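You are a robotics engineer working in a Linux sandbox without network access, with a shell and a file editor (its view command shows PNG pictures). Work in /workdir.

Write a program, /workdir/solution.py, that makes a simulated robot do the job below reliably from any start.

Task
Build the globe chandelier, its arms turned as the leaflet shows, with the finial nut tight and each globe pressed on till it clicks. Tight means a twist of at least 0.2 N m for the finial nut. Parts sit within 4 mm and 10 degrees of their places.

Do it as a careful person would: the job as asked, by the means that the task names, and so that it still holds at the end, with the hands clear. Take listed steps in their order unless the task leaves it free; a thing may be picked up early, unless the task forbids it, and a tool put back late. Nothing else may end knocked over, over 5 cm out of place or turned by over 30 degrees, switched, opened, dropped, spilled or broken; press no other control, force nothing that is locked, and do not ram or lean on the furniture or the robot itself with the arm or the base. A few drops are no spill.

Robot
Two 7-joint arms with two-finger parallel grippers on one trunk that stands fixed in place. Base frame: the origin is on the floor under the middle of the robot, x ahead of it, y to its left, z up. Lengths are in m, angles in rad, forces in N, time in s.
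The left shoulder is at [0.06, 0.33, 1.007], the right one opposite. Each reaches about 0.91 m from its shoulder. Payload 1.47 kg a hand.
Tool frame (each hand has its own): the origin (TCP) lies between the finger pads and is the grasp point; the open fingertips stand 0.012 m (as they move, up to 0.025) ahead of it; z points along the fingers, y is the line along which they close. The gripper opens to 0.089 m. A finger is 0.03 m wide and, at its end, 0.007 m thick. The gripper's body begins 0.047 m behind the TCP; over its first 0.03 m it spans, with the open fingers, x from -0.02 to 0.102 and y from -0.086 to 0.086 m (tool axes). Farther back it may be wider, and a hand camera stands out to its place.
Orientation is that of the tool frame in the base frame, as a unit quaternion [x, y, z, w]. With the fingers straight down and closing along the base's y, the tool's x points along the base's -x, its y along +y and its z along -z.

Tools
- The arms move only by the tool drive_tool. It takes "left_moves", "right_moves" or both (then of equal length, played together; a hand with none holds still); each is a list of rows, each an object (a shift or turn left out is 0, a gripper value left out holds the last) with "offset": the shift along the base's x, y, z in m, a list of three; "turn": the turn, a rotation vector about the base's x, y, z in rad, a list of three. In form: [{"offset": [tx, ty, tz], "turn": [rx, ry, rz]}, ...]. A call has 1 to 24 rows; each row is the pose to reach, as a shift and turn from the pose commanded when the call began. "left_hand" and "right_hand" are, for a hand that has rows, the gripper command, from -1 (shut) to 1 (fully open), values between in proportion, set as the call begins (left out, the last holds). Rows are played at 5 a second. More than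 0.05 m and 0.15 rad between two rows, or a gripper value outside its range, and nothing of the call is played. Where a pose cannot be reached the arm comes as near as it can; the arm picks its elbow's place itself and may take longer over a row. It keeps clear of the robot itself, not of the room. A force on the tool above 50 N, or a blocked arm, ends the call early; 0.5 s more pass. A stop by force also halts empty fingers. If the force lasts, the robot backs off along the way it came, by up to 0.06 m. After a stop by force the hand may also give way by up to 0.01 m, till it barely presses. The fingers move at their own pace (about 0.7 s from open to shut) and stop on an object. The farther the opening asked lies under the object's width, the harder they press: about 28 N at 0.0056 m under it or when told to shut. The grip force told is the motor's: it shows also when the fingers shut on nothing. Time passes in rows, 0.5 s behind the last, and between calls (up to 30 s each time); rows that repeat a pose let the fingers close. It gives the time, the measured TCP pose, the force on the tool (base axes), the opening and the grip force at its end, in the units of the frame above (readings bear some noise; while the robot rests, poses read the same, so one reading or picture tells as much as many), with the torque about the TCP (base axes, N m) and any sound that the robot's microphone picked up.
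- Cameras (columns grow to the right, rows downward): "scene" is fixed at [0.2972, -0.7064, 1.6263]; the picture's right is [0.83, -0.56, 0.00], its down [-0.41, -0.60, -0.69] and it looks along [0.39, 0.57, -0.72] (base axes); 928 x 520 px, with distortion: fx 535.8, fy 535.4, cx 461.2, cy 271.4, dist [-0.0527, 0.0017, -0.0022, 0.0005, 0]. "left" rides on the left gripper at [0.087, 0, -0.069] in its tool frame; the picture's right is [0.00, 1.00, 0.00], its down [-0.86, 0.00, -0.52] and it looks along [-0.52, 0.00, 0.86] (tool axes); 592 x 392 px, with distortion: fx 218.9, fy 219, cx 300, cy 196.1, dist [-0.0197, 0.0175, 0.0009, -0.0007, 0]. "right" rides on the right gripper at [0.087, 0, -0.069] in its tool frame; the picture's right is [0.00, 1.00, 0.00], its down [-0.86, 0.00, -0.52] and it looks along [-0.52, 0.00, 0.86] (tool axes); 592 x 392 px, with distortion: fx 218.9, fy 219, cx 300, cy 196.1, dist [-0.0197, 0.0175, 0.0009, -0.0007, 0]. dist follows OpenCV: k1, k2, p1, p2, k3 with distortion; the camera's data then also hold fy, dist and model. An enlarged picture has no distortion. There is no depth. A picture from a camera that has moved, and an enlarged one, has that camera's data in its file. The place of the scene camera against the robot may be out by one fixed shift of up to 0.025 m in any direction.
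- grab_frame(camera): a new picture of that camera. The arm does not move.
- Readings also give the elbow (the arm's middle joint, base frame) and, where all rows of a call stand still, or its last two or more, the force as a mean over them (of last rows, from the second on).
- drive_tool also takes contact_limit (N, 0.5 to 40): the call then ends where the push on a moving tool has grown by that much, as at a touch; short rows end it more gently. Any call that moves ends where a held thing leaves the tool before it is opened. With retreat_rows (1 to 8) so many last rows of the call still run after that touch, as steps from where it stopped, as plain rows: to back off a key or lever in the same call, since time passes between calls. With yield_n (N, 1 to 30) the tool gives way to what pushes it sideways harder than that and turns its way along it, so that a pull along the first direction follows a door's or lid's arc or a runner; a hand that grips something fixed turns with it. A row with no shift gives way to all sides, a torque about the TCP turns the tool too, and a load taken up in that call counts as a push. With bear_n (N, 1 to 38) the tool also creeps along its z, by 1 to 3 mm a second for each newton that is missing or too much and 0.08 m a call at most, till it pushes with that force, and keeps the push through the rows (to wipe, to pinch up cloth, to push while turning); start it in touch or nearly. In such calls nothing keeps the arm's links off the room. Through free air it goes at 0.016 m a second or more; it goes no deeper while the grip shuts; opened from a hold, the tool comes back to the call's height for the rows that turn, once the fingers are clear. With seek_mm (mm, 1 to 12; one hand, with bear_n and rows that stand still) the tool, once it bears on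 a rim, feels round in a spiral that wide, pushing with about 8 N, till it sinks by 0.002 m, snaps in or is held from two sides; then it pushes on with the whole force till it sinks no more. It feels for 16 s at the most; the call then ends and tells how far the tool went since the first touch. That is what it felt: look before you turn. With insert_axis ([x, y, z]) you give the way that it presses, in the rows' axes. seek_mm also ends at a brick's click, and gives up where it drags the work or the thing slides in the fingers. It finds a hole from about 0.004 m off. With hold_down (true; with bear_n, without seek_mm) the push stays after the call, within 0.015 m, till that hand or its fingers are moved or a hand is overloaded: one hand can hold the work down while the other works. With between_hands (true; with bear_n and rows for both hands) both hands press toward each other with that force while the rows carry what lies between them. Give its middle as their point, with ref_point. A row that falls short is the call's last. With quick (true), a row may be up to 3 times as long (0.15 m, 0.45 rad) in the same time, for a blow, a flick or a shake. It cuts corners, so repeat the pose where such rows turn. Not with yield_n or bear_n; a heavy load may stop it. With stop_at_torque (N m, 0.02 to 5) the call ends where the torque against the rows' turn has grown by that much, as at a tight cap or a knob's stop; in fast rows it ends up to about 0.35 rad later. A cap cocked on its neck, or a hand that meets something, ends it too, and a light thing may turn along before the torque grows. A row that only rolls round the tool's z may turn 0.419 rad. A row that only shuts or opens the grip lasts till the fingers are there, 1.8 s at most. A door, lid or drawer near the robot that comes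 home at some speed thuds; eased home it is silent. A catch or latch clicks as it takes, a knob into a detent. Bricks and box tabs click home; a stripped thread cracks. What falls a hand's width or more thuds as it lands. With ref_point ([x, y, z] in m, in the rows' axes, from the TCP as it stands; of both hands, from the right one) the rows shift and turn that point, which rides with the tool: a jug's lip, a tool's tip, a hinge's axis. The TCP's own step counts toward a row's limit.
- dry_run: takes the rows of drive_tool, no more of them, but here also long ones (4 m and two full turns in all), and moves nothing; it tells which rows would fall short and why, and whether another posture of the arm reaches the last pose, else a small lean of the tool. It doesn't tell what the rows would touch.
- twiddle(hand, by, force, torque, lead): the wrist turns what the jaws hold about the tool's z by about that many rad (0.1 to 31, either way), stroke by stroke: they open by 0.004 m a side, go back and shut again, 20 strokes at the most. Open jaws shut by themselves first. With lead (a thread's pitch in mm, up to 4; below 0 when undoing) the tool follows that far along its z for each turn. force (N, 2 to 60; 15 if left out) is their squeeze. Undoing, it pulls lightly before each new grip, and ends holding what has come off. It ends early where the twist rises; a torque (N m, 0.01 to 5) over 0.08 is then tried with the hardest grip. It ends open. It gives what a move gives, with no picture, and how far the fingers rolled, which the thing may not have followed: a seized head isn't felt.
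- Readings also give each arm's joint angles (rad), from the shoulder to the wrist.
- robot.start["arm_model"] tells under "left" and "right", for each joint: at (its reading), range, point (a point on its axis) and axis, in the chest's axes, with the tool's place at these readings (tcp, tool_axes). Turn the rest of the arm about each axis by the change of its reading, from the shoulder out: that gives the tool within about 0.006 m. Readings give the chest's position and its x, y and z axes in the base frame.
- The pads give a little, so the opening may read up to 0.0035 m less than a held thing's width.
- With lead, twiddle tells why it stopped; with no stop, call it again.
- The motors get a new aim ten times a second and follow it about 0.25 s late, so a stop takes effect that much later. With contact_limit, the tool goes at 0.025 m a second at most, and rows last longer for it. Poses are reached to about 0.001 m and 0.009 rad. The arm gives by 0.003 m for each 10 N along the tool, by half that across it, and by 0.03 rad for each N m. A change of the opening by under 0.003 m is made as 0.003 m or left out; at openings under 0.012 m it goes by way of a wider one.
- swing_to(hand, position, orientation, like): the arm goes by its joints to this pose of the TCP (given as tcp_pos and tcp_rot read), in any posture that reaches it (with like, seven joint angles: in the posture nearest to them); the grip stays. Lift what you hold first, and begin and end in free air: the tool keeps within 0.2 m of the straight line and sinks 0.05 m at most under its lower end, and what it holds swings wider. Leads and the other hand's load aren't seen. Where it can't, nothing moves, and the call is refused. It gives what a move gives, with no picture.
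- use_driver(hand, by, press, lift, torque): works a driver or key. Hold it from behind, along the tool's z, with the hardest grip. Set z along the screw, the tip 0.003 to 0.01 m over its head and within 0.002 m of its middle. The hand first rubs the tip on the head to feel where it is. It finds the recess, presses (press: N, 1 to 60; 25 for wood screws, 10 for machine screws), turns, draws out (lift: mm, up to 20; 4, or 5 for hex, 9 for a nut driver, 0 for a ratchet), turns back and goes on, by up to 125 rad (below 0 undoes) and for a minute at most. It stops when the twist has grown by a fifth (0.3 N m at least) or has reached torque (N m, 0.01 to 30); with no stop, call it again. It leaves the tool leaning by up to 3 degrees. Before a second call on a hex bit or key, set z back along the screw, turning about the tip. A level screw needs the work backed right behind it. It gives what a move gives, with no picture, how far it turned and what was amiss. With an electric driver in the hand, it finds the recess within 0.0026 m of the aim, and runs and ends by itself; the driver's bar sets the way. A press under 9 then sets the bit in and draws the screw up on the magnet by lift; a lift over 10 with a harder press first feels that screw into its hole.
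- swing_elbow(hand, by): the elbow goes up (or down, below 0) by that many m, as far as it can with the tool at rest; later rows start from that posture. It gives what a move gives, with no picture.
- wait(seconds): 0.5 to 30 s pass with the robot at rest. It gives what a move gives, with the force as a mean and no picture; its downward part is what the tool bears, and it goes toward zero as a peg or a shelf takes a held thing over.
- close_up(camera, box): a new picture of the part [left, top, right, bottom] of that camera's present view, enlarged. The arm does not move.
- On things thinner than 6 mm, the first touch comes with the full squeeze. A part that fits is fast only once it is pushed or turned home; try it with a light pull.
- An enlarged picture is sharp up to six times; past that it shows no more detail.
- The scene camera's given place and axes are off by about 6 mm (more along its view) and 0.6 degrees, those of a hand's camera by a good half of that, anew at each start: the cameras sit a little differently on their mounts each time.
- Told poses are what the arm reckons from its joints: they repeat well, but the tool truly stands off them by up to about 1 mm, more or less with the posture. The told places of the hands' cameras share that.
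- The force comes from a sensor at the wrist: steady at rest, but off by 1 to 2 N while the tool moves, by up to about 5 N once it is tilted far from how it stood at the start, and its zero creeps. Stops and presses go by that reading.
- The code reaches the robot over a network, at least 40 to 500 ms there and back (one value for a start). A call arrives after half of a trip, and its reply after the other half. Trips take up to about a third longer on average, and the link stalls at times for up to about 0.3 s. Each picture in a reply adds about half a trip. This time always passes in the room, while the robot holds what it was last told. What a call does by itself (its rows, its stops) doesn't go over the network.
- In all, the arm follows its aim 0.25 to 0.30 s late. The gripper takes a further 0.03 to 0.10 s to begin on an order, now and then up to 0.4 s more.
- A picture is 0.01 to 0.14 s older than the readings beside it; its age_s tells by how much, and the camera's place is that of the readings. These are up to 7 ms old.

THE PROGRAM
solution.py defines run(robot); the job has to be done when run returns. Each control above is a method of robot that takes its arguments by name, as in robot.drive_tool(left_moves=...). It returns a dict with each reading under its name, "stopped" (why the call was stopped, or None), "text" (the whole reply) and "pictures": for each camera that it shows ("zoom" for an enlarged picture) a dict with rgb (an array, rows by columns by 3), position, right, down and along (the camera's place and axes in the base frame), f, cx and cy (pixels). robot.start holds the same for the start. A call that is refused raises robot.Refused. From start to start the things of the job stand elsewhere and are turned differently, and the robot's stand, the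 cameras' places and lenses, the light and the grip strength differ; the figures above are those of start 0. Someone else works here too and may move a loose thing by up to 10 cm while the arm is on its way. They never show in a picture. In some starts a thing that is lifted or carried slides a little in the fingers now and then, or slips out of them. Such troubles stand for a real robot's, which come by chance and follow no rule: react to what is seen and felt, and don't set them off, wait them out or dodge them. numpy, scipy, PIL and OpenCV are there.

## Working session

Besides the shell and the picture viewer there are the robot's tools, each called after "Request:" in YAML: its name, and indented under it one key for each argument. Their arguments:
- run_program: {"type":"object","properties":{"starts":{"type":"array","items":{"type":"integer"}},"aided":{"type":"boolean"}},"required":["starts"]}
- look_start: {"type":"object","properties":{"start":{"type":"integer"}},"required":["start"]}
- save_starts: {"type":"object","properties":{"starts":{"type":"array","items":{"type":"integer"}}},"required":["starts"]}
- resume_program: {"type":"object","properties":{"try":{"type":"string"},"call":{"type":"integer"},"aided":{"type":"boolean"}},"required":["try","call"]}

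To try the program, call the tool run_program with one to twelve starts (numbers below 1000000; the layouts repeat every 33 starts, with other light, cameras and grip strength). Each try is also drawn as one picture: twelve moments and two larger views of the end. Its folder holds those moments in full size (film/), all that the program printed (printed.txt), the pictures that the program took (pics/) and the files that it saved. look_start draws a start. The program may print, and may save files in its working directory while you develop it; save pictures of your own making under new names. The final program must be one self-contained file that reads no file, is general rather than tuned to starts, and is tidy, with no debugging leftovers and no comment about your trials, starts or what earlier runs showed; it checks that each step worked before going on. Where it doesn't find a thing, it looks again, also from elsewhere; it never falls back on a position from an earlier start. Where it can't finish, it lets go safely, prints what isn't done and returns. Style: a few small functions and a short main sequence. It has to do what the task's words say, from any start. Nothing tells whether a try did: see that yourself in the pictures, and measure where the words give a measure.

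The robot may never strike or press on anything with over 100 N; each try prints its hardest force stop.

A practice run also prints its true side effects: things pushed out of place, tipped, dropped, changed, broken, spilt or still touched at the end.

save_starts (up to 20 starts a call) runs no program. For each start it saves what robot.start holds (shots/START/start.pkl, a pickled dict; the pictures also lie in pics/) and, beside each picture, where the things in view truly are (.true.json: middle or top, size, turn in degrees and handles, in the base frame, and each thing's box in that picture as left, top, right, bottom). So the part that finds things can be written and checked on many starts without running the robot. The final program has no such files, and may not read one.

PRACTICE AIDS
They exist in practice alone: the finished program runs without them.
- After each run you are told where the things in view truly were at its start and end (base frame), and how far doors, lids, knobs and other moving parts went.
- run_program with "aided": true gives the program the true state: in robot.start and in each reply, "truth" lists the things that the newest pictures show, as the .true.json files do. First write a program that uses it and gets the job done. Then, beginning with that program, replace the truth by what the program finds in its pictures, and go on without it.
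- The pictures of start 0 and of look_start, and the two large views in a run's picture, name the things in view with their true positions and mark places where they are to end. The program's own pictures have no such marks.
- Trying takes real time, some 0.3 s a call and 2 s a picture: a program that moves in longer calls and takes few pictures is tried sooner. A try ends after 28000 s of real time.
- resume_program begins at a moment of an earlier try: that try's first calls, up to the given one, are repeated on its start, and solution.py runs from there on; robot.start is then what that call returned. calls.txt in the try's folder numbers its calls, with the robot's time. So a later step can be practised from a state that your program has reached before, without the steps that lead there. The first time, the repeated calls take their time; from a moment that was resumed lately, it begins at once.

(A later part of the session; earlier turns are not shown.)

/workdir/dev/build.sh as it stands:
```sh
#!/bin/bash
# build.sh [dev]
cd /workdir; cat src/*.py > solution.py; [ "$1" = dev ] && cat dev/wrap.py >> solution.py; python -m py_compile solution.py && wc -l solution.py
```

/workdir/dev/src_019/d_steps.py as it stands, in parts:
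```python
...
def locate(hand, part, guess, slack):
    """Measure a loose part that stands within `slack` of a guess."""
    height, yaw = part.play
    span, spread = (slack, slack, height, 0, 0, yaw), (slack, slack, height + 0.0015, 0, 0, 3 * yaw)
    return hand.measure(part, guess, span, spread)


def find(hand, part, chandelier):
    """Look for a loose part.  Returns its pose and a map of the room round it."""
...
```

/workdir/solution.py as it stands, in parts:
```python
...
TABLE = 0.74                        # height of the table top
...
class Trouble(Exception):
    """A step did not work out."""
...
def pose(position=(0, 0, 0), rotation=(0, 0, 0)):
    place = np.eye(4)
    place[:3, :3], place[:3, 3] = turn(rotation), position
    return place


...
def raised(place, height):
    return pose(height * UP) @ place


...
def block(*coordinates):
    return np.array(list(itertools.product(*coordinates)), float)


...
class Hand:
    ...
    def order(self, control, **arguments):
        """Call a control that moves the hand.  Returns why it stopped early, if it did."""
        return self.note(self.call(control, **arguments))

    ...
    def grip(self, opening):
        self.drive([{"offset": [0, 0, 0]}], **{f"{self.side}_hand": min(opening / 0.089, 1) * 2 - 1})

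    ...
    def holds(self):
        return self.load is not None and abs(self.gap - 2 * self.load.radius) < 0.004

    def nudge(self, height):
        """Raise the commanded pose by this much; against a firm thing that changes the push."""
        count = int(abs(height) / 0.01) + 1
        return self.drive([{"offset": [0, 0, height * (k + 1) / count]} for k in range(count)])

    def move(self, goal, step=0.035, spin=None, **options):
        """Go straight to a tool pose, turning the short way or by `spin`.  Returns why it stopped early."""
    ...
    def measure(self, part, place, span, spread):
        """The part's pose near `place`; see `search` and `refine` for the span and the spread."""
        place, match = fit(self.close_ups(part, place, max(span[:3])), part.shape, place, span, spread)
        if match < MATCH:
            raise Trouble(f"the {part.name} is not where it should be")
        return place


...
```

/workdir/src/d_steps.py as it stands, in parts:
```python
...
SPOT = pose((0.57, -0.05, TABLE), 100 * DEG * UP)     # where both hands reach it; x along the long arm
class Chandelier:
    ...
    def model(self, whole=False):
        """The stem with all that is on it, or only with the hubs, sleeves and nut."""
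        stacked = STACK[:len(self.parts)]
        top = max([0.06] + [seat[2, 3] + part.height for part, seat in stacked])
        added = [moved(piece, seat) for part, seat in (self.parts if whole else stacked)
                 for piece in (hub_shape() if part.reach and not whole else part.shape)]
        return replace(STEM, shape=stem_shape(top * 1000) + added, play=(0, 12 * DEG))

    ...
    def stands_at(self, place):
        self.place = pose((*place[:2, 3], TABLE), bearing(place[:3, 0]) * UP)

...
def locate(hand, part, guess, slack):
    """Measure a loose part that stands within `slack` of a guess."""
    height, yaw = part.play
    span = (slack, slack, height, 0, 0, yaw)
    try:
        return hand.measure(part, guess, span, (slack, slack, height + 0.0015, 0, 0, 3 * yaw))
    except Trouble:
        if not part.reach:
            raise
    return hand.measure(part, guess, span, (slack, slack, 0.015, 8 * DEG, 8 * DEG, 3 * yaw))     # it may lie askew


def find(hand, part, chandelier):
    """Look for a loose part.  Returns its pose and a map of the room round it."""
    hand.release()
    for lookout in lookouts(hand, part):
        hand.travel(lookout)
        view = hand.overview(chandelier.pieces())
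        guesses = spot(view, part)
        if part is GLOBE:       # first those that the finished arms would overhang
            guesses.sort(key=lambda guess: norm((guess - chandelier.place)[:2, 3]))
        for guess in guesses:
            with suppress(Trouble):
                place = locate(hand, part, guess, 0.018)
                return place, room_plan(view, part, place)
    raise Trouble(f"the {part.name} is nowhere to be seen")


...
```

View /tmp/o.png

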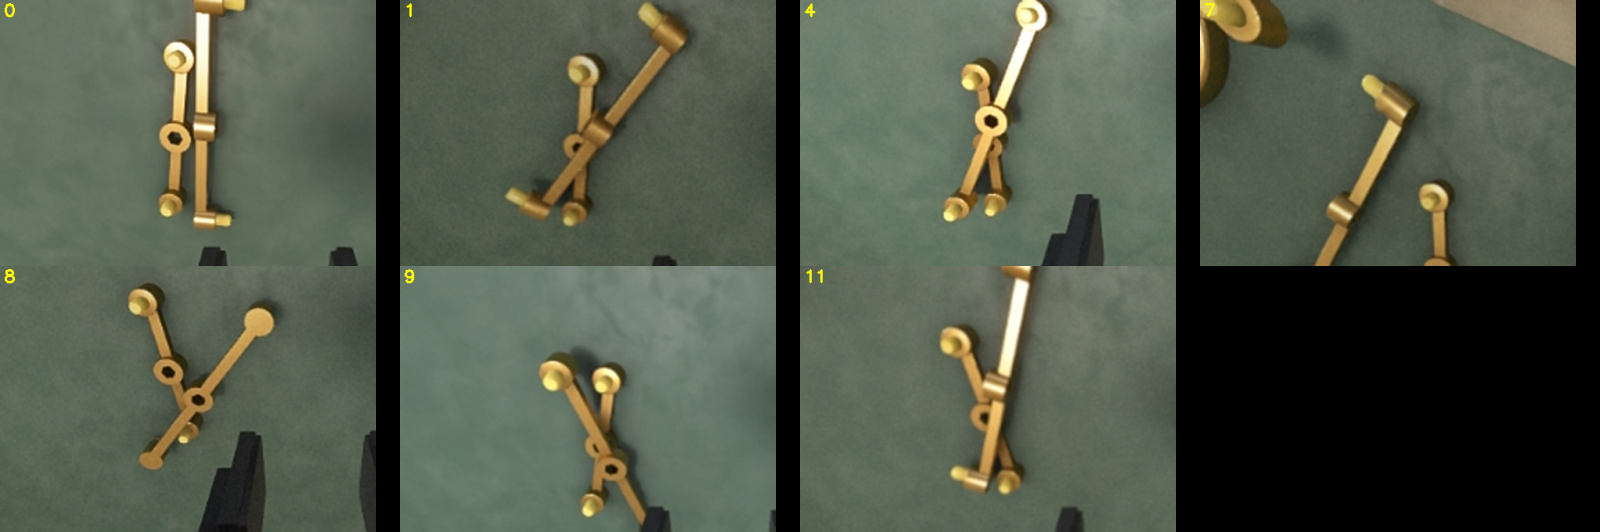

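```bash
cd /workdir && python - <<'EOF'
p='src/d_steps.py'; s=open(p).read()
a=s[s.index('    span = (slack, slack, height, 0, 0, yaw)\n'):s.index('def find(')]
s=s.replace(a,'''    span, spread = (slack, slack, height, 0, 0, yaw), (slack, slack, height + 0.0015, 0, 0, 3 * yaw)
    return hand.measure(part, guess, span, spread)


''')
open(p,'w').write(s)
EOF
dev/build.sh; diff dev/src_019/d_steps.py src/d_steps.py; python -m pyflakes solution.py 2>&1 | head; sed -n '/^# -* the chandelier/,$p' solution.py
```

```text
977 solution.py
109a110
>     hand.grip(2 * part.radius + 0.011)
python3.13: No module named pyflakes
# ---------------------------------------------------------------- the chandelier

SPOT = pose((0.57, -0.05, TABLE), 100 * DEG * UP)     # where both hands reach it; x along the long arm


class Chandelier:
    """The stem's pose and the parts that are on it, each with its pose on the stem."""

    def __init__(self):
        self.place, self.parts = None, []
        self.clicked = set()        # numbers of the globes that have clicked home

    def globes(self):
        return [self.place @ seat for part, seat in self.parts if part is GLOBE]

    def model(self, whole=False):
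        """The stem with all that is on it, or only with the hubs, sleeves and nut."""
        stacked = STACK[:len(self.parts)]
        top = max([0.06] + [seat[2, 3] + part.height for part, seat in stacked])
        added = [moved(piece, seat) for part, seat in (self.parts if whole else stacked)
                 for piece in (hub_shape() if part.reach and not whole else part.shape)]
        return replace(STEM, shape=stem_shape(top * 1000) + added, play=(0, 12 * DEG))

    def pieces(self):
        return [] if self.place is None else [moved(piece, self.place) for piece in self.model(whole=True).shape]

    def undone(self):
        missing = [f"putting on the {part.name}" for part, _ in (STACK + GLOBES)[len(self.parts):]]
        return missing + [f"pressing on globe {k + 1}" for k in range(len(GLOBES)) if k not in self.clicked]

    def stands_at(self, place):
        self.place = pose((*place[:2, 3], TABLE), bearing(place[:3, 0]) * UP)

    def sight(self, hand, part, seat):
        """Measure where a part's seat is, as this hand sees it from here."""
        if part is GLOBE:
            socket = raised(self.place @ seat, -SOCKET.height)
            return raised(hand.measure(SOCKET, socket, (0.015, 0.015), (0.01, 0.01, 0.001)), SOCKET.height)
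        stem = hand.measure(self.model(), self.place, (0.008, 0.008), (0.003, 0.003, 0.0007, 0, 0, 1.5 * DEG))
        self.stands_at(stem)
        return stem @ seat


# ---------------------------------------------------------------- finding and picking up

def lookouts(hand, part):
    """Tool poses from which to look over the table, the most promising first."""
    stands = [(0.6, 0.33, 20), (0.6, 0.04, 0), (0.6, 0.5, 45), (0.62, 0.33, 110), (0.55, 0.3, 180)]
    return [tool_pose((x, y * hand.sign, 1.03), yaw * DEG * hand.sign) for x, y, yaw in stands[part is STEM:]]


def locate(hand, part, guess, slack):
    """Measure a loose part that stands within `slack` of a guess."""
    height, yaw = part.play
    span, spread = (slack, slack, height, 0, 0, yaw), (slack, slack, height + 0.0015, 0, 0, 3 * yaw)
    return hand.measure(part, guess, span, spread)


def find(hand, part, chandelier):
    """Look for a loose part.  Returns its pose and a map of the room round it."""
    hand.release()
    for lookout in lookouts(hand, part):
        hand.travel(lookout)
        view = hand.overview(chandelier.pieces())
        guesses = spot(view, part)
        if part is GLOBE:       # first those that the finished arms would overhang
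            guesses.sort(key=lambda guess: norm((guess - chandelier.place)[:2, 3]))
        for guess in guesses:
            with suppress(Trouble):
                place = locate(hand, part, guess, 0.018)
                return place, room_plan(view, part, place)
    raise Trouble(f"the {part.name} is nowhere to be seen")


def grip_pose(part, place, lean=0.0):
    """The tool pose that holds a part; the camera lies on the side of the part's -x."""
    x, z = part.grip
    return backed(place @ tool_pose((x, 0, z - 0.012 + 0.011 * abs(np.sin(lean))), 0, lean), 0.012)


def turned_for_room(part, place, yaws, room, chandelier):
    """The pose of a round part, turned to the first of the yaws that leaves the gripper most room."""
    fingers = block((-0.015, 0, 0.015), np.outer((-1, 1), part.opening / 2 + np.array([0.004, 0.014])).ravel(), (0,))
    obstacles = np.vstack(chandelier.pieces())

    def freedom(option):
        return (np.minimum(room_at(room, moved(fingers, option)), 0.02).mean()
                + min(clearance(grip_pose(part, option), obstacles), 0.01))

    return max((pose(place[:3, 3], yaw * UP) for yaw in yaws), key=freedom)


def way_out(part, place, chandelier):
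    """The level shift that takes a part out from under the chandelier."""
    above = KDTree(np.vstack(chandelier.pieces())[:, :2])
    away = heading(bearing((place - chandelier.place)[:3, 3]))
    points = moved(np.vstack(part.shape), place)
    for distance in np.arange(0, 0.06, 0.005):
        if above.query((points + distance * away)[:, :2])[0].min() > 0.012:
            return distance * away
    return np.zeros(3)


def take(hand, part, place, chandelier, lean=0.0):
    """Come down on a part, shut the fingers on it and lift it clear."""
    hand.release(part.opening)
    hand.travel(pose(0.02 * place[:3, 0]) @ backed(grip_pose(part, place, lean), 0.08))
    place = locate(hand, part, place, 0.008)
    grasp = grip_pose(part, place, lean)
    hand.grip(2 * part.radius + 0.011)
    hand.go(backed(grasp, 0.05))
    if not hand.move(grasp, contact_limit=5):
        hand.grip(0)
        hand.load, hand.hold = part, inv(hand.place) @ place
        hand.source = pose(way_out(part, place, chandelier) * bool(part.reach)) @ hand.place
    for height in (0.006, 0.08):
        if hand.holds():
            hand.move(raised(hand.source, height), step=0.015)
    if not hand.holds():
        hand.release(part.opening)
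        hand.go(backed(grasp, 0.08))
        raise Trouble(f"the {part.name} is not in the fingers")


def set_down(hand, tool, height=TRAVEL):
    """Carry the held part at this height to a tool pose at which it stands on the table, and let go."""
    hand.travel(raised(tool, 0.03), height)
    hand.move(raised(tool, -0.003), step=0.003, contact_limit=3)
    hand.release(hand.load.opening)
    hand.go(backed(hand.place, 0.08))


def fetch(hand, part, place, room, chandelier):
    """Bring a part that lies too far out for an upright grip to a free place nearer by."""
    if part.reach:      # an arm is fetched by its hub, where it hangs level
        part = replace(part, grip=(0, 0.0275), radius=0.016, opening=0.055)
        place = place @ pose(rotation=np.pi * UP)
    else:
        yaws = bearing(hand.shoulder - place[:3, 3]) + np.array([0, -20, 20, -40, 40]) * DEG
        place = turned_for_room(part, place, yaws, room, chandelier)
    spine = np.outer(np.linspace(-1, 1, 15) * part.reach, place[:3, 0])
    clear = np.minimum(room_at(room, PLAN[..., None, :] + spine).min(-1), 0.055)
    cramped = np.maximum(0.33 - norm(PLAN - chandelier.place[:3, 3], axis=-1), 0) * bool(part.reach)
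    cost = norm(PLAN - place[:3, 3], axis=-1) - 20 * clear + 3 * cramped + 10 * (hand.distance(PLAN) > 0.67)
    take(hand, part, place, chandelier, -30 * DEG)
    way = PLAN.reshape(-1, 3)[cost.argmin()] - place[:3, 3]
    set_down(hand, pose(way) @ hand.source, hand.place[2, 3])


def ways_to_grip(part, place, room, chandelier):
    """Poses that the part may be taken to have for a grip, as it looks the same in each; the best first."""
    if part.reach:
        ends = (place, place @ pose(rotation=np.pi * UP))
        return [end for end in ends if clearance(grip_pose(part, end), np.vstack(chandelier.pieces())) > 0]
    yaws = (90, 60, 30) if part is GLOBE else (-90, -75, -60, -45, -30, 90, 75, 60, 45, 30)
    return [turned_for_room(part, place, np.array(yaws) * DEG, room, chandelier)]


def pick_up(hand, part, chandelier):
    """Find a part and take it upright, fetching it nearer first if need be."""
    for _ in range(3):
        place, room = find(hand, part, chandelier)
        for option in ways_to_grip(part, place, room, chandelier):
            if hand.distance(grip_pose(part, option)[:3, 3]) < 0.7:
                return take(hand, part, option, chandelier)
        fetch(hand, part, place, room, chandelier)
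    raise Trouble(f"the {part.name} is out of reach")


# ---------------------------------------------------------------- the stem

def bring_stem(hand, chandelier):
    """Slide the stem, which is too heavy to lift, to where both hands reach all of it."""
    stem, _ = find(hand, STEM, chandelier)
    stem = pose(stem[:3, 3], (wrap(bearing(stem[:3, 0]) - 85 * DEG, 60 * DEG) + 85 * DEG) * UP)
    by_flats = tool_pose(0.11 * UP, -90 * DEG, 50 * DEG)
    hand.release(STEM.opening)
    hand.travel(backed(stem @ by_flats, 0.1))
    grasp = locate(hand, replace(STEM, play=(0, 5 * DEG)), stem, 0.008) @ by_flats
    hand.go(backed(grasp, 0.06))
    unloaded = hand.force[2]
    if not hand.move(grasp, contact_limit=6):
        hand.grip(0)
    if abs(hand.gap - 0.0145) < 0.003:
        lift = 0.0
        while unloaded - hand.force[2] < 9 and lift < 0.015:        # bear part of its weight
            hand.nudge(0.0015)
            lift += 0.0015
        hand.move(raised(SPOT @ by_flats, hand.place[2, 3] - TABLE - by_flats[2, 3]), step=0.008)
        hand.nudge(-lift)
    hand.release(STEM.opening)
    hand.go(backed(hand.place, 0.08))
    chandelier.stands_at(locate(hand, chandelier.model(), SPOT, 0.018))
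    if norm((chandelier.place - SPOT)[:2, 3]) > 0.018:
        raise Trouble("the stem has not come all the way")


def all_round(hand, stem):
    """Four tool poses above the stem that differ by a roll of the wrist alone."""
    outward = bearing(stem[:3, 3] - hand.shoulder)
    position = stem[:3, 3] + (TRAVEL - TABLE) * UP - 0.04 * heading(outward)
    return [tool_pose(position, outward + twist * DEG * hand.sign) for twist in (45, 135, 225, 315)]


def survey(hand, chandelier):
    """Find the chandelier anew, as it may have been moved."""
    hand.release()
    for lookout in all_round(hand, chandelier.place) + lookouts(hand, STEM):
        hand.travel(raised(lookout, 0.015))
        guesses = [pose(guess[:3, 3] - chandelier.place[:3, 3]) for guess in spot(hand.overview([]), STEM)]
        for shift in [pose()] + guesses:
            with suppress(Trouble):
                return chandelier.stands_at(locate(hand, chandelier.model(True), shift @ chandelier.place, 0.025))
    raise Trouble("the stem is nowhere to be seen")


def calibrate(hand, chandelier):
    """Find how the camera sits on the hand by rolling the wrist above the bare stem."""
    stem, views = chandelier.place, []
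    hand.release()
    for lookout in all_round(hand, stem):
        hand.travel(lookout)
        views += hand.close_ups(STEM, stem, 0.008)
    spread = [0.005, 0.005, 0, 0.003, 0.003, 0.1] + [0.003] * 3 + [0.007] * 3
    x, _ = refine(views, STEM.shape[:1], stem, np.zeros(12), spread, (10, 6, 3, 2))
    x, matches = refine(views, STEM.shape, stem, x, spread, (8, 5, 3, 2, 1.5, 1.5))
    if np.percentile(matches, 30) < MATCH:
        raise Trouble("the stem is not where it stood")
    hand.fix = hand.fix + x[6:]
    chandelier.stands_at(stem @ pose(x[:3], x[3:6]))
    hand.park()


# ---------------------------------------------------------------- mounting the parts

def check_hold(hand):
    """Measure how the part sits in the fingers, where it may have slid and, if it is an arm, sagged."""
    part, swivel = hand.load, 0 if hand.load is GLOBE else DEG
    span = (0.005, 0, 0.006, 0, 2 * DEG) if part.reach else (0.005, 0.002, 0.006)
    spread = (0.003, 0.0007, 0.003, 0.5 * swivel, 3 * swivel, 0.5 * DEG if part.reach else 0)
    pivot, best, best_match = pose((part.grip[0], 0, 0.006)), None, MATCH
    views = hand.close_ups(part, hand.place @ hand.hold, 0.012)
    for sag in (0, 3, -3, 6, 9) if part.reach else (0,):
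        guess = hand.place @ hand.hold @ pivot @ pose(rotation=(0, sag * DEG, 0)) @ inv(pivot)
        place, match = fit(views, part.shape, guess, span, spread)
        if match > best_match:
            best, best_match = place, match
    if best is None or not hand.holds():
        raise Trouble(f"the {part.name} does not sit right in the fingers")
    hand.hold = inv(hand.place) @ best


def look_past_load(hand, hover):
    """Carry the part near its hovering pose, to where it doesn't hide what lies under that."""
    tool = hover @ inv(hand.hold)
    yaw = attitude(tool)[1]
    sides = (0.045, -0.045) if hand.load.reach else (0,)
    spots = [hover[:3, 3] + 0.03 * heading(yaw) + side * heading(yaw + np.pi / 2) for side in sides]
    hand.travel(tool_pose((*min(spots, key=hand.distance)[:2], tool[2, 3] + 0.012), yaw))


def ease(hand, hover, push):
    """Set the held part level again, as it may have sagged, and give way to a sideways push on it."""
    with suppress(Trouble):
        check_hold(hand)
    foot = (hand.aim @ hand.hold)[:3, 3] + np.clip(push * 0.0005, -0.001, 0.001) * (1, 1, 0)
    hand.move(pose(foot - hover[:3, 3]) @ hover @ inv(hand.hold))


def lower(hand, hover, depth):
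    """Lower the held part from its hovering pose onto its peg, easing it where it catches."""
    part, sunk, stalls = hand.load, 0.0, 0
    hand.go(hover @ inv(hand.hold))
    unloaded = hand.force
    while sunk < depth - 0.002 and stalls < (4 if sunk < depth - 0.008 else 1) and hand.holds():
        if stalls:
            ease(hand, hover, hand.force - unloaded)
        before = (hover - hand.place @ hand.hold)[2, 3]
        hand.move(raised(hand.aim, before - depth), step=0.004, contact_limit=6)
        sunk = (hover - hand.place @ hand.hold)[2, 3]
        stalls = stalls + 1 if sunk < before + 0.0015 else 0
    # A part that resists a light pull is on its peg, and a harder pull would lift the chandelier.
    if sunk < part.entry and not hand.move(raised(hand.aim, sunk), step=0.002, contact_limit=5):
        raise Trouble(f"the {part.name} did not go on")


def start_thread(hand):
    """Turn the nut back and then on under a light push, and try with a light pull whether it has caught."""
    middle = (hand.place @ hand.hold - hand.place)[:3, 3]
    angles = np.append(np.arange(0.3, 1, 0.3), np.arange(0.6, -3.1, -0.3))
    hand.drive([{"turn": [0, 0, angle]} for angle in angles], ref_point=list(middle), bear_n=3)
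    height = hand.place[2, 3]
    hand.nudge(0.006)
    if hand.place[2, 3] - height > 0.002 or not hand.holds():
        raise Trouble("the finial nut has not caught its thread")
    hand.nudge(-0.004)


def tighten(hand):
    """Screw the nut down till the twist rises to 0.35 N m."""
    axis = hand.place[:2, 3]
    for _ in range(6):
        if "torque" in (hand.order("twiddle", hand=hand.side, by=31, force=15, torque=0.35, lead=1.25) or ""):
            return
        if hand.gap < 2 * NUT.radius - 0.004:
            break
        hand.go(tool_pose((*axis, hand.place[2, 3]), attitude(hand.place)[1]))
    raise Trouble("the finial nut does not get tight")


def put_on(hand, chandelier, part, seat):
    """Bring the held part down on its seat and let go."""
    rise = 0.022 if part is GLOBE else 0.195 - seat[2, 3]       # 5 mm above the peg or the stem's tip
    hand.clicked = False
    look_past_load(hand, raised(chandelier.place @ seat, rise))
    hover = raised(chandelier.sight(hand, part, seat), rise)
    check_hold(hand)
    lower(hand, hover, min(rise + 0.002, part.stroke))
    if part is NUT:
        start_thread(hand)
        tighten(hand)
    hand.release(part.opening)


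def seen_on_seat(hand, chandelier, part, seat):
    """Look, from two sides if need be, whether the part is on its seat; if so, note that."""
    place, yaw = chandelier.place @ seat, 4 * DEG if part.reach else 0
    slack = 0.014 if part is GLOBE else 0.002
    span, spread = (slack, 0 if yaw else slack, 0.006, 0, 0, yaw), (slack, slack, 0.005, 0, 0, yaw)
    for roll in (0, 40 * DEG):
        with suppress(Trouble):
            hand.travel(hand.aloft(raised(grip_pose(part, place), 0.07) @ pose(rotation=-roll * hand.sign * UP)))
            found = hand.measure(part, place, span, spread)
            if abs(found[2, 3] - place[2, 3]) < (0.008 if part is GLOBE else 0.0035):
                chandelier.parts.append((part, inv(chandelier.place) @ raised(found, place[2, 3] - found[2, 3])))
                return True
    return False


def mount(hand, chandelier, part, seat):
    """Put a part on the chandelier; one that is lost on the way is looked for again."""
    if part is GLOBE and abs(wrap(hand.twist(grip_pose(part, chandelier.place @ seat)))) < 25 * DEG:
        seat = seat @ pose(rotation=45 * DEG * hand.sign * UP)      # keeps the wrist off its stop
    if not hand.load:
        pick_up(hand, part, chandelier)
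    try:
        put_on(hand, chandelier, part, seat)
    except Trouble:
        if hand.holds() or part is NUT or norm((hand.place - chandelier.place @ seat)[:2, 3]) > 0.15:
            raise
        hand.release(part.opening)      # it left the fingers, maybe onto its peg
    if not seen_on_seat(hand, chandelier, part, seat):
        raise Trouble(f"the {part.name} is not on its seat")
    if part is GLOBE and hand.clicked:
        chandelier.clicked.add(len(chandelier.globes()) - 1)
    hand.park()


# ---------------------------------------------------------------- pressing the globes on

def touch_globe(hand, globe):
    """Rest the shut fingertips on top of a globe."""
    on_top = tool_pose((GLOBE.height + 0.025) * UP, 0)
    hand.release(0)
    hand.travel(raised(globe @ on_top, 0.02))
    tool = hand.measure(GLOBE, globe, (0.016, 0.016, 0.006), (0.014, 0.014, 0.005)) @ on_top
    hand.go(raised(tool, 0.01))
    if not hand.move(raised(tool, -0.008), step=0.002, contact_limit=3):
        raise Trouble("there is no globe under the fingers")


def press_globe(hand, chandelier, number):
    """Push on the globe under the fingertips till it clicks, then ease off to a light push."""
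    rest, height, pushed = hand.force[2], hand.place[2, 3], 0.0
    hand.clicked = number in chandelier.clicked
    for _ in range(25):
        if hand.clicked or hand.force[2] - rest > 38 or height - hand.place[2, 3] > 0.006:
            break
        stopped = hand.nudge(-0.002)
        pushed = 0.0 if stopped else pushed + 0.002
    hand.nudge(pushed - 0.006)
    if not hand.clicked:
        raise Trouble(f"globe {number + 1} does not click")
    chandelier.clicked.add(number)


def press_pair(right, chandelier, left):
    """Press on the long arm's globes; each hand holds its end down, or the chandelier would tip."""
    try:
        for hand, globe in zip((left, right), chandelier.globes()):
            touch_globe(hand, globe)
        left.nudge(-0.004)
        press_globe(right, chandelier, 1)
        press_globe(left, chandelier, 0)
    finally:
        for hand in (left, right):
            hand.nudge(0.02)
        left.park()


def press_single(hand, chandelier, number):
    if number not in chandelier.clicked:
        touch_globe(hand, chandelier.globes()[number])
        press_globe(hand, chandelier, number)
        hand.nudge(0.015)


# ---------------------------------------------------------------- the job

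def stand_clear(hand, keep_load=False):
    """Put back what the hand holds, unless it is to keep it, and park it."""
    if hand.holds() and not keep_load:
        set_down(hand, hand.source)
    elif hand.load and not hand.holds():
        hand.release(hand.load.opening)
    hand.park()


def persist(step, hand, chandelier, *arguments):
    """Try a step several times; after every second failure, put the part back and look at things afresh."""
    for attempt in range(7):
        try:
            return step(hand, chandelier, *arguments)
        except Trouble as trouble:
            print(f"Trying again: {trouble}.")
            with suppress(Trouble):
                stand_clear(hand, keep_load=attempt % 2 == 0)
                if attempt % 2 and chandelier.place is not None:
                    survey(hand, chandelier)
    return step(hand, chandelier, *arguments)


def run(robot):
    left, right, chandelier = Hand(robot, "left"), Hand(robot, "right"), Chandelier()
    try:
        for hand in (right, left):
            hand.park()
        persist(bring_stem, left, chandelier)
        for hand in (left, right):
            persist(calibrate, hand, chandelier)
        for part, seat in STACK + GLOBES:
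            persist(mount, left if part.reach else right, chandelier, part, seat)
        persist(press_pair, right, chandelier, left)
        for number in range(2, len(GLOBES)):
            persist(press_single, right, chandelier, number)
        print("The chandelier is built.")
    except Trouble as trouble:
        print(f"Stopped: {trouble}. Not done: {', '.join(chandelier.undone())}.")
    for hand in (left, right):
        with suppress(Trouble):
            stand_clear(hand)
```

```bash
cd /workdir && python - <<'EOF'
def sub(p, pairs):
    s = open(p).read()
    for a, b in pairs:
        assert s.count(a) == 1, (p, a, s.count(a))
        s = s.replace(a, b)
    open(p, 'w').write(s)
sub('src/d_steps.py', [
('''    lift = 0.0
        while''' if False else '''    if abs(hand.gap - 0.0145) < 0.003:
        lift = 0.0
        while unloaded - hand.force[2] < 9 and lift < 0.015:        # bear part of its weight
            hand.nudge(0.0015)
            lift += 0.0015
        hand.move(raised(SPOT @ by_flats, hand.place[2, 3] - TABLE - by_flats[2, 3]), step=0.008)
        hand.nudge(-lift)
''', '''    if abs(hand.gap - 0.0145) < 0.003:
        drag(hand, SPOT @ by_flats, unloaded)
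'''),
('''def bring_stem(hand, chandelier):
''', '''def drag(hand, goal, unloaded):
    """Slide what the hand grips over the table while bearing 9 N of its weight."""
    lift = 0.0
    while unloaded - hand.force[2] < 9 and lift < 0.015:
        hand.nudge(0.0015)
        lift += 0.0015
    hand.move(raised(goal, hand.place[2, 3] - goal[2, 3]), step=0.008)
    hand.nudge(-lift)


def bring_stem(hand, chandelier):
'''),
('''    chandelier.stands_at(locate(hand, chandelier.model(), SPOT, 0.018))
    if norm((chandelier.place - SPOT)[:2, 3]) > 0.018:
        raise Trouble("the stem has not come all the way")
''', '''    stem = locate(hand, chandelier.model(), SPOT, 0.018)
    if norm((stem - SPOT)[:2, 3]) > 0.018:
        raise Trouble("the stem has not come all the way")
    chandelier.stands_at(stem)
'''),
('''    if not hand.load:
        pick_up''', '''    if not hand.holds():
        pick_up'''),
('''    hand.grip(2 * part.radius + 0.011)
''', '''    hand.grip(2 * part.radius + 0.011)      # narrow, to get past whatever lies beside it
'''),
('''    """The pose of a round part, turned to the first of the yaws that leaves the gripper most room."""
    fingers = block((-0.015, 0, 0.015), np.outer((-1, 1), part.opening / 2 + np.array([0.004, 0.014])).ravel(), (0,))
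''', '''    """The pose of a round part, turned to the first of the yaws that leaves the gripper most room."""
    faces = part.opening / 2 + np.array([0.004, 0.014])
    fingers = block((-0.015, 0, 0.015), (*-faces, *faces), (0,))
'''),
('''def tighten(hand):
    """Screw the nut down till the twist rises to 0.35 N m."""
    axis = hand.place[:2, 3]
    for _ in range(6):
        if "torque" in (hand.order("twiddle", hand=hand.side, by=31, force=15, torque=0.35, lead=1.25) or ""):
            return
''', '''def tighten(hand):
    """Screw the nut down till the twist rises to 0.35 N m."""
    axis = hand.place[:2, 3]
    for _ in range(6):
        stopped = hand.order("twiddle", hand=hand.side, by=31, force=15, torque=0.35, lead=1.25)
        if stopped and "torque" in stopped:
            return
'''),
])
EOF
cat > dev/e10.py <<'EOF'


# ---- experiment: the first slide of the stem falls 2.5 cm short
_drag, _once = drag, []
def drag(hand, goal, unloaded):
    _drag(hand, goal if _once else pose((0.022, 0.008, 0)) @ goal, unloaded); _once.append(1)
EOF
cat src/*.py dev/e10.py dev/wrap.py > solution.py && python -m py_compile solution.py && echo ok; grep -h "twiddle\|tighten" runs/019_start42/log.txt | grep -o "STOP.*" | cut -c1-200; grep -h tighten runs/01[6-9]*/log.txt | grep -o "STOP [^{]*" | sed 's/[0-9.]\+//g' | sort | uniq -c
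```

```text
ok
STOP the twist at the wrist rose to the torque asked for {'fingers rolled': 1.885, 'strokes': 3}
     36 STOP the twist at the wrist rose to the torque asked for 
```

Request:
run_program:
  starts: [76,79,80,78,84,66]
  aided: true

```text
start 76: the program ran to its end; ended at 1100 s after 591 calls; force stops 0; side effects: none; picture: runs/021_start76/film.png
truly, at the start (base frame, m): chandelier stem middle [0.685, 0.001, 0.835], turned -126.0 degrees; long brass arm middle [0.685, 0.318, 0.76], turned 1.0 degrees; spacer sleeve middle [0.547, -0.439, 0.755], turned -71.0 degrees; medium brass arm middle [0.697, 0.399, 0.76], turned 3.0 degrees; spacer sleeve middle [0.688, -0.46, 0.755], turned -123.0 degrees; short brass arm middle [0.641, 0.222, 0.76], turned -26.0 degrees; opal globe middle [0.569, -0.25, 0.775], turned -90.0 degrees; opal globe middle [0.654, -0.25, 0.775], turned -90.0 degrees; opal globe middle [0.739, -0.25, 0.775], turned -90.0 degrees; opal globe middle [0.569, -0.334, 0.775], turned -85.0 degrees; opal globe middle [0.654, -0.335, 0.775], turned -90.0 degrees; opal globe middle [0.739, -0.335, 0.775], turned -90.0 degrees; finial nut middle [0.812, -0.411, 0.753], turned -58.0 degrees
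truly, at the end (base frame, m): chandelier stem middle [0.576, -0.049, 0.835], turned -140.0 degrees; long brass arm middle [0.576, -0.049, 0.82], turned -81.0 degrees; medium brass arm middle [0.576, -0.049, 0.87], turned -22.0 degrees; spacer sleeve middle [0.576, -0.05, 0.835], turned -116.0 degrees; short brass arm middle [0.576, -0.049, 0.92], turned 37.0 degrees; opal globe middle [0.552, 0.099, 0.849], turned 129.0 degrees; opal globe middle [0.6, -0.198, 0.849], turned -81.0 degrees; opal globe middle [0.469, -0.007, 0.899], turned 160.0 degrees; opal globe middle [0.683, -0.092, 0.899], turned -16.0 degrees; opal globe middle [0.64, -0.001, 0.949], turned 40.0 degrees
29 40s Trying again: the stem has not come all the way.
589 1096s The chandelier is built.

start 79: the program ran to its end; ended at 1066 s after 570 calls; force stops 0; side effects: none; picture: runs/021_start79/film.png
truly, at the start (base frame, m): chandelier stem middle [0.705, 0.043, 0.835], turned -83.0 degrees; long brass arm middle [0.682, 0.301, 0.76], turned -4.0 degrees; spacer sleeve middle [0.66, -0.475, 0.755], turned -110.0 degrees; medium brass arm middle [0.755, 0.429, 0.76], turned 32.0 degrees; spacer sleeve middle [0.597, -0.407, 0.755], turned -99.0 degrees; short brass arm middle [0.71, 0.196, 0.76], turned -12.0 degrees; opal globe middle [0.567, -0.25, 0.775], turned -90.0 degrees; opal globe middle [0.654, -0.25, 0.775], turned -90.0 degrees; opal globe middle [0.739, -0.25, 0.775], turned -90.0 degrees; opal globe middle [0.568, -0.334, 0.775], turned -98.0 degrees; opal globe middle [0.654, -0.335, 0.775], turned -90.0 degrees; opal globe middle [0.739, -0.335, 0.775], turned -90.0 degrees; finial nut middle [0.817, -0.444, 0.753], turned -109.0 degrees
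truly, at the end (base frame, m): chandelier stem middle [0.566, -0.05, 0.835], turned -80.0 degrees; long brass arm middle [0.566, -0.05, 0.82], turned -80.0 degrees; spacer sleeve middle [0.566, -0.05, 0.835], turned -91.0 degrees; medium brass arm middle [0.566, -0.05, 0.87], turned -19.0 degrees; spacer sleeve middle [0.566, -0.05, 0.885], turned -89.0 degrees; short brass arm middle [0.566, -0.05, 0.92], turned 40.0 degrees; opal globe middle [0.541, 0.098, 0.849], turned 101.0 degrees; opal globe middle [0.591, -0.198, 0.849], turned -79.0 degrees; opal globe middle [0.458, -0.012, 0.899], turned 162.0 degrees; opal globe middle [0.675, -0.088, 0.899], turned 32.0 degrees; opal globe middle [0.505, -0.102, 0.949], turned -124.0 degrees; opal globe middle [0.627, 0.002, 0.949], turned 41.0 degrees; finial nut middle [0.566, -0.05, 0.933], turned -119.0 degrees
29 49s Trying again: the stem has not come all the way.
568 1062s The chandelier is built.

start 80: the program ran to its end; ended at 965 s after 573 calls; force stops 0; side effects: none; picture: runs/021_start80/film.png
truly, at the start (base frame, m): chandelier stem middle [0.69, -0.008, 0.835], turned -103.0 degrees; long brass arm middle [0.73, 0.303, 0.76], turned 0.0 degrees; spacer sleeve middle [0.53, -0.417, 0.755], turned -117.0 degrees; medium brass arm middle [0.743, 0.413, 0.76], turned 5.0 degrees; spacer sleeve middle [0.644, -0.423, 0.755], turned -109.0 degrees; short brass arm middle [0.703, 0.136, 0.76], turned 8.0 degrees; opal globe middle [0.569, -0.25, 0.775], turned -90.0 degrees; opal globe middle [0.654, -0.25, 0.775], turned -90.0 degrees; opal globe middle [0.739, -0.25, 0.775], turned -90.0 degrees; opal globe middle [0.569, -0.335, 0.775], turned -90.0 degrees; opal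 globe middle [0.654, -0.335, 0.775], turned -90.0 degrees; opal globe middle [0.739, -0.335, 0.775], turned -90.0 degrees; finial nut middle [0.716, -0.446, 0.753], turned -90.0 degrees
truly, at the end (base frame, m): chandelier stem middle [0.564, -0.052, 0.835], turned -80.0 degrees; long brass arm middle [0.564, -0.053, 0.82], turned -80.0 degrees; medium brass arm middle [0.564, -0.053, 0.87], turned -19.0 degrees; short brass arm middle [0.564, -0.052, 0.92], turned 41.0 degrees; opal globe middle [0.537, 0.095, 0.849], turned 131.0 degrees; opal globe middle [0.59, -0.2, 0.849], turned -79.0 degrees; opal globe middle [0.455, -0.014, 0.899], turned -168.0 degrees; opal globe middle [0.672, -0.091, 0.899], turned 40.0 degrees; opal globe middle [0.625, 0.0, 0.949], turned 101.0 degrees
26 35s Trying again: the stem has not come all the way.
164 229s Trying again: the medium arm is not in the fingers.
571 961s The chandelier is built.

start 78: the program ran to its end; ended at 1101 s after 585 calls; force stops 0; side effects: none; picture: runs/021_start78/film.png
truly, at the start (base frame, m): chandelier stem middle [0.762, 0.006, 0.835], turned -99.0 degrees; long brass arm middle [0.73, 0.311, 0.76], turned 1.0 degrees; spacer sleeve middle [0.617, -0.472, 0.755], turned -78.0 degrees; medium brass arm middle [0.743, 0.413, 0.76], turned 5.0 degrees; spacer sleeve middle [0.689, -0.467, 0.755], turned -106.0 degrees; short brass arm middle [0.603, 0.158, 0.76], turned 18.0 degrees; opal globe middle [0.569, -0.25, 0.775], turned -90.0 degrees; opal globe middle [0.654, -0.25, 0.775], turned -90.0 degrees; opal globe middle [0.739, -0.25, 0.775], turned -90.0 degrees; opal globe middle [0.569, -0.335, 0.775], turned -90.0 degrees; opal globe middle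 [0.654, -0.335, 0.775], turned -90.0 degrees; opal globe middle [0.739, -0.335, 0.775], turned -90.0 degrees; finial nut middle [0.756, -0.45, 0.753], turned -98.0 degrees
truly, at the end (base frame, m): chandelier stem middle [0.576, -0.05, 0.835], turned -80.0 degrees; long brass arm middle [0.576, -0.05, 0.82], turned -80.0 degrees; spacer sleeve middle [0.576, -0.05, 0.835], turned -119.0 degrees; medium brass arm middle [0.576, -0.05, 0.87], turned -21.0 degrees; spacer sleeve middle [0.576, -0.05, 0.885], turned 113.0 degrees; short brass arm middle [0.576, -0.05, 0.92], turned -142.0 degrees; opal globe middle [0.55, 0.098, 0.849], turned 130.0 degrees; opal globe middle [0.602, -0.197, 0.849], turned -80.0 degrees; opal globe middle [0.469, -0.009, 0.899], turned 162.0 degrees; opal globe middle [0.684, -0.091, 0.899], turned 40.0 degrees; opal globe middle [0.513, -0.099, 0.949], turned -124.0 degrees; opal globe middle [0.639, 0.0, 0.949], turned 41.0 degrees; finial nut middle [0.576, -0.05, 0.933], turned -111.0 degrees
28 40s Trying again: the stem has not come all the way.
583 1097s The chandelier is built.

start 84: the program ran to its end; ended at 594 s after 460 calls; force stops 0; side effects: none; picture: runs/021_start84/film.png
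truly, at the start (base frame, m): chandelier stem middle [0.69, 0.025, 0.835], turned -55.0 degrees; long brass arm middle [0.681, 0.301, 0.76], turned 2.0 degrees; spacer sleeve middle [0.625, -0.46, 0.755], turned -95.0 degrees; medium brass arm middle [0.785, 0.395, 0.76], turned -4.0 degrees; spacer sleeve middle [0.669, -0.444, 0.755], turned -99.0 degrees; short brass arm middle [0.66, 0.182, 0.76], turned 4.0 degrees; opal globe middle [0.569, -0.25, 0.775], turned -90.0 degrees; opal globe middle [0.654, -0.25, 0.775], turned -90.0 degrees; opal globe middle [0.739, -0.25, 0.775], turned -90.0 degrees; opal globe middle [0.569, -0.335, 0.775], turned -90.0 degrees; opal globe middle [0.654, -0.335, 0.775], turned -90.0 degrees; opal globe middle [0.739, -0.335, 0.775], turned -90.0 degrees; finial nut middle [0.711, -0.417, 0.753], turned -91.0 degrees
truly, at the end (base frame, m): chandelier stem middle [0.586, -0.047, 0.835], turned -20.0 degrees; long brass arm middle [0.586, -0.047, 0.821], turned -80.0 degrees; spacer sleeve middle [0.625, -0.46, 0.755], turned -95.0 degrees; medium brass arm middle [0.785, 0.395, 0.76], turned -4.0 degrees; spacer sleeve middle [0.669, -0.444, 0.755], turned -99.0 degrees; short brass arm middle [0.66, 0.182, 0.76], turned 4.0 degrees; opal globe middle [0.569, -0.25, 0.775], turned -90.0 degrees; opal globe middle [0.654, -0.25, 0.775], turned -90.0 degrees; opal globe middle [0.739, -0.25, 0.775], turned -90.0 degrees; opal globe middle [0.569, -0.335, 0.775], turned -90.0 degrees; opal globe middle [0.654, -0.335, 0.775], turned -90.0 degrees; opal globe middle [0.739, -0.335, 0.775], turned -90.0 degrees; finial nut middle [0.711, -0.417, 0.753], turned -91.0 degrees
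30 47s Trying again: the stem has not come all the way.
71 104s Trying again: the stem is not where it stood.
128 194s Trying again: the long arm is not in the fingers.
152 226s Trying again: the long arm is not in the fingers.
204 301s Trying again: the long arm is not on its seat.
251 354s Trying again: the long arm is not where it should be.
303 414s Trying again: the long arm is not where it should be.
352 467s Trying again: the long arm is not where it should be.
406 526s Trying again: the long arm is not where it should be.
457 585s Stopped: the long arm is not where it should be. Not done: putting on the long arm, puttin

start 66: the program ran to its end; ended at 1186 s after 468 calls; force stops 0; side effects: none; picture: runs/021_start66/film.png
truly, at the start (base frame, m): chandelier stem middle [0.739, 0.041, 0.835], turned -73.0 degrees; long brass arm middle [0.69, 0.315, 0.76], turned -2.0 degrees; spacer sleeve middle [0.576, -0.455, 0.755], turned -101.0 degrees; medium brass arm middle [0.728, 0.425, 0.76], turned 7.0 degrees; spacer sleeve middle [0.71, -0.396, 0.755], turned -92.0 degrees; short brass arm middle [0.673, 0.242, 0.76], turned 8.0 degrees; opal globe middle [0.569, -0.25, 0.775], turned -90.0 degrees; opal globe middle [0.654, -0.25, 0.775], turned -90.0 degrees; opal globe middle [0.739, -0.25, 0.775], turned -90.0 degrees; opal globe middle [0.569, -0.335, 0.775], turned -90.0 degrees; opal globe middle [0.654, -0.335, 0.775], turned -90.0 degrees; opal globe middle [0.739, -0.335, 0.775], turned -90.0 degrees; finial nut middle [0.758, -0.461, 0.753], turned -103.0 degrees
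truly, at the end (base frame, m): chandelier stem middle [0.564, -0.051, 0.835], turned -80.0 degrees; long brass arm middle [0.564, -0.051, 0.82], turned -80.0 degrees; spacer sleeve middle [0.564, -0.051, 0.835], turned -102.0 degrees; medium brass arm middle [0.564, -0.051, 0.87], turned -21.0 degrees; short brass arm middle [0.564, -0.051, 0.92], turned 36.0 degrees; opal globe middle [0.569, -0.25, 0.775], turned -90.0 degrees; opal globe middle [0.654, -0.25, 0.775], turned -90.0 degrees; opal globe middle [0.739, -0.25, 0.775], turned -90.0 degrees; opal globe middle [0.569, -0.335, 0.775], turned -90.0 degrees; opal globe middle [0.654, -0.335, 0.775], turned -90.0 degrees; opal globe middle [0.739, -0.335, 0.775], turned -90.0 degrees
27 45s Trying again: the stem has not come all the way.
302 878s Trying again: the finial nut does not get tight.
325 918s Trying again: the finial nut is not in the fingers.
351 967s Trying again: the finial nut is not in the fingers.
373 1008s Trying again: the finial nut is not in the fingers.
396 1050s Trying again: the finial nut is not where it should be.
416 1090s Trying again: the finial nut is not in the fingers.
444 1139s Trying again: the finial nut is not in the fingers.
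465 1177s Stopped: the finial nut is not in the fingers. Not done: putting on the finial nut, puttin
```

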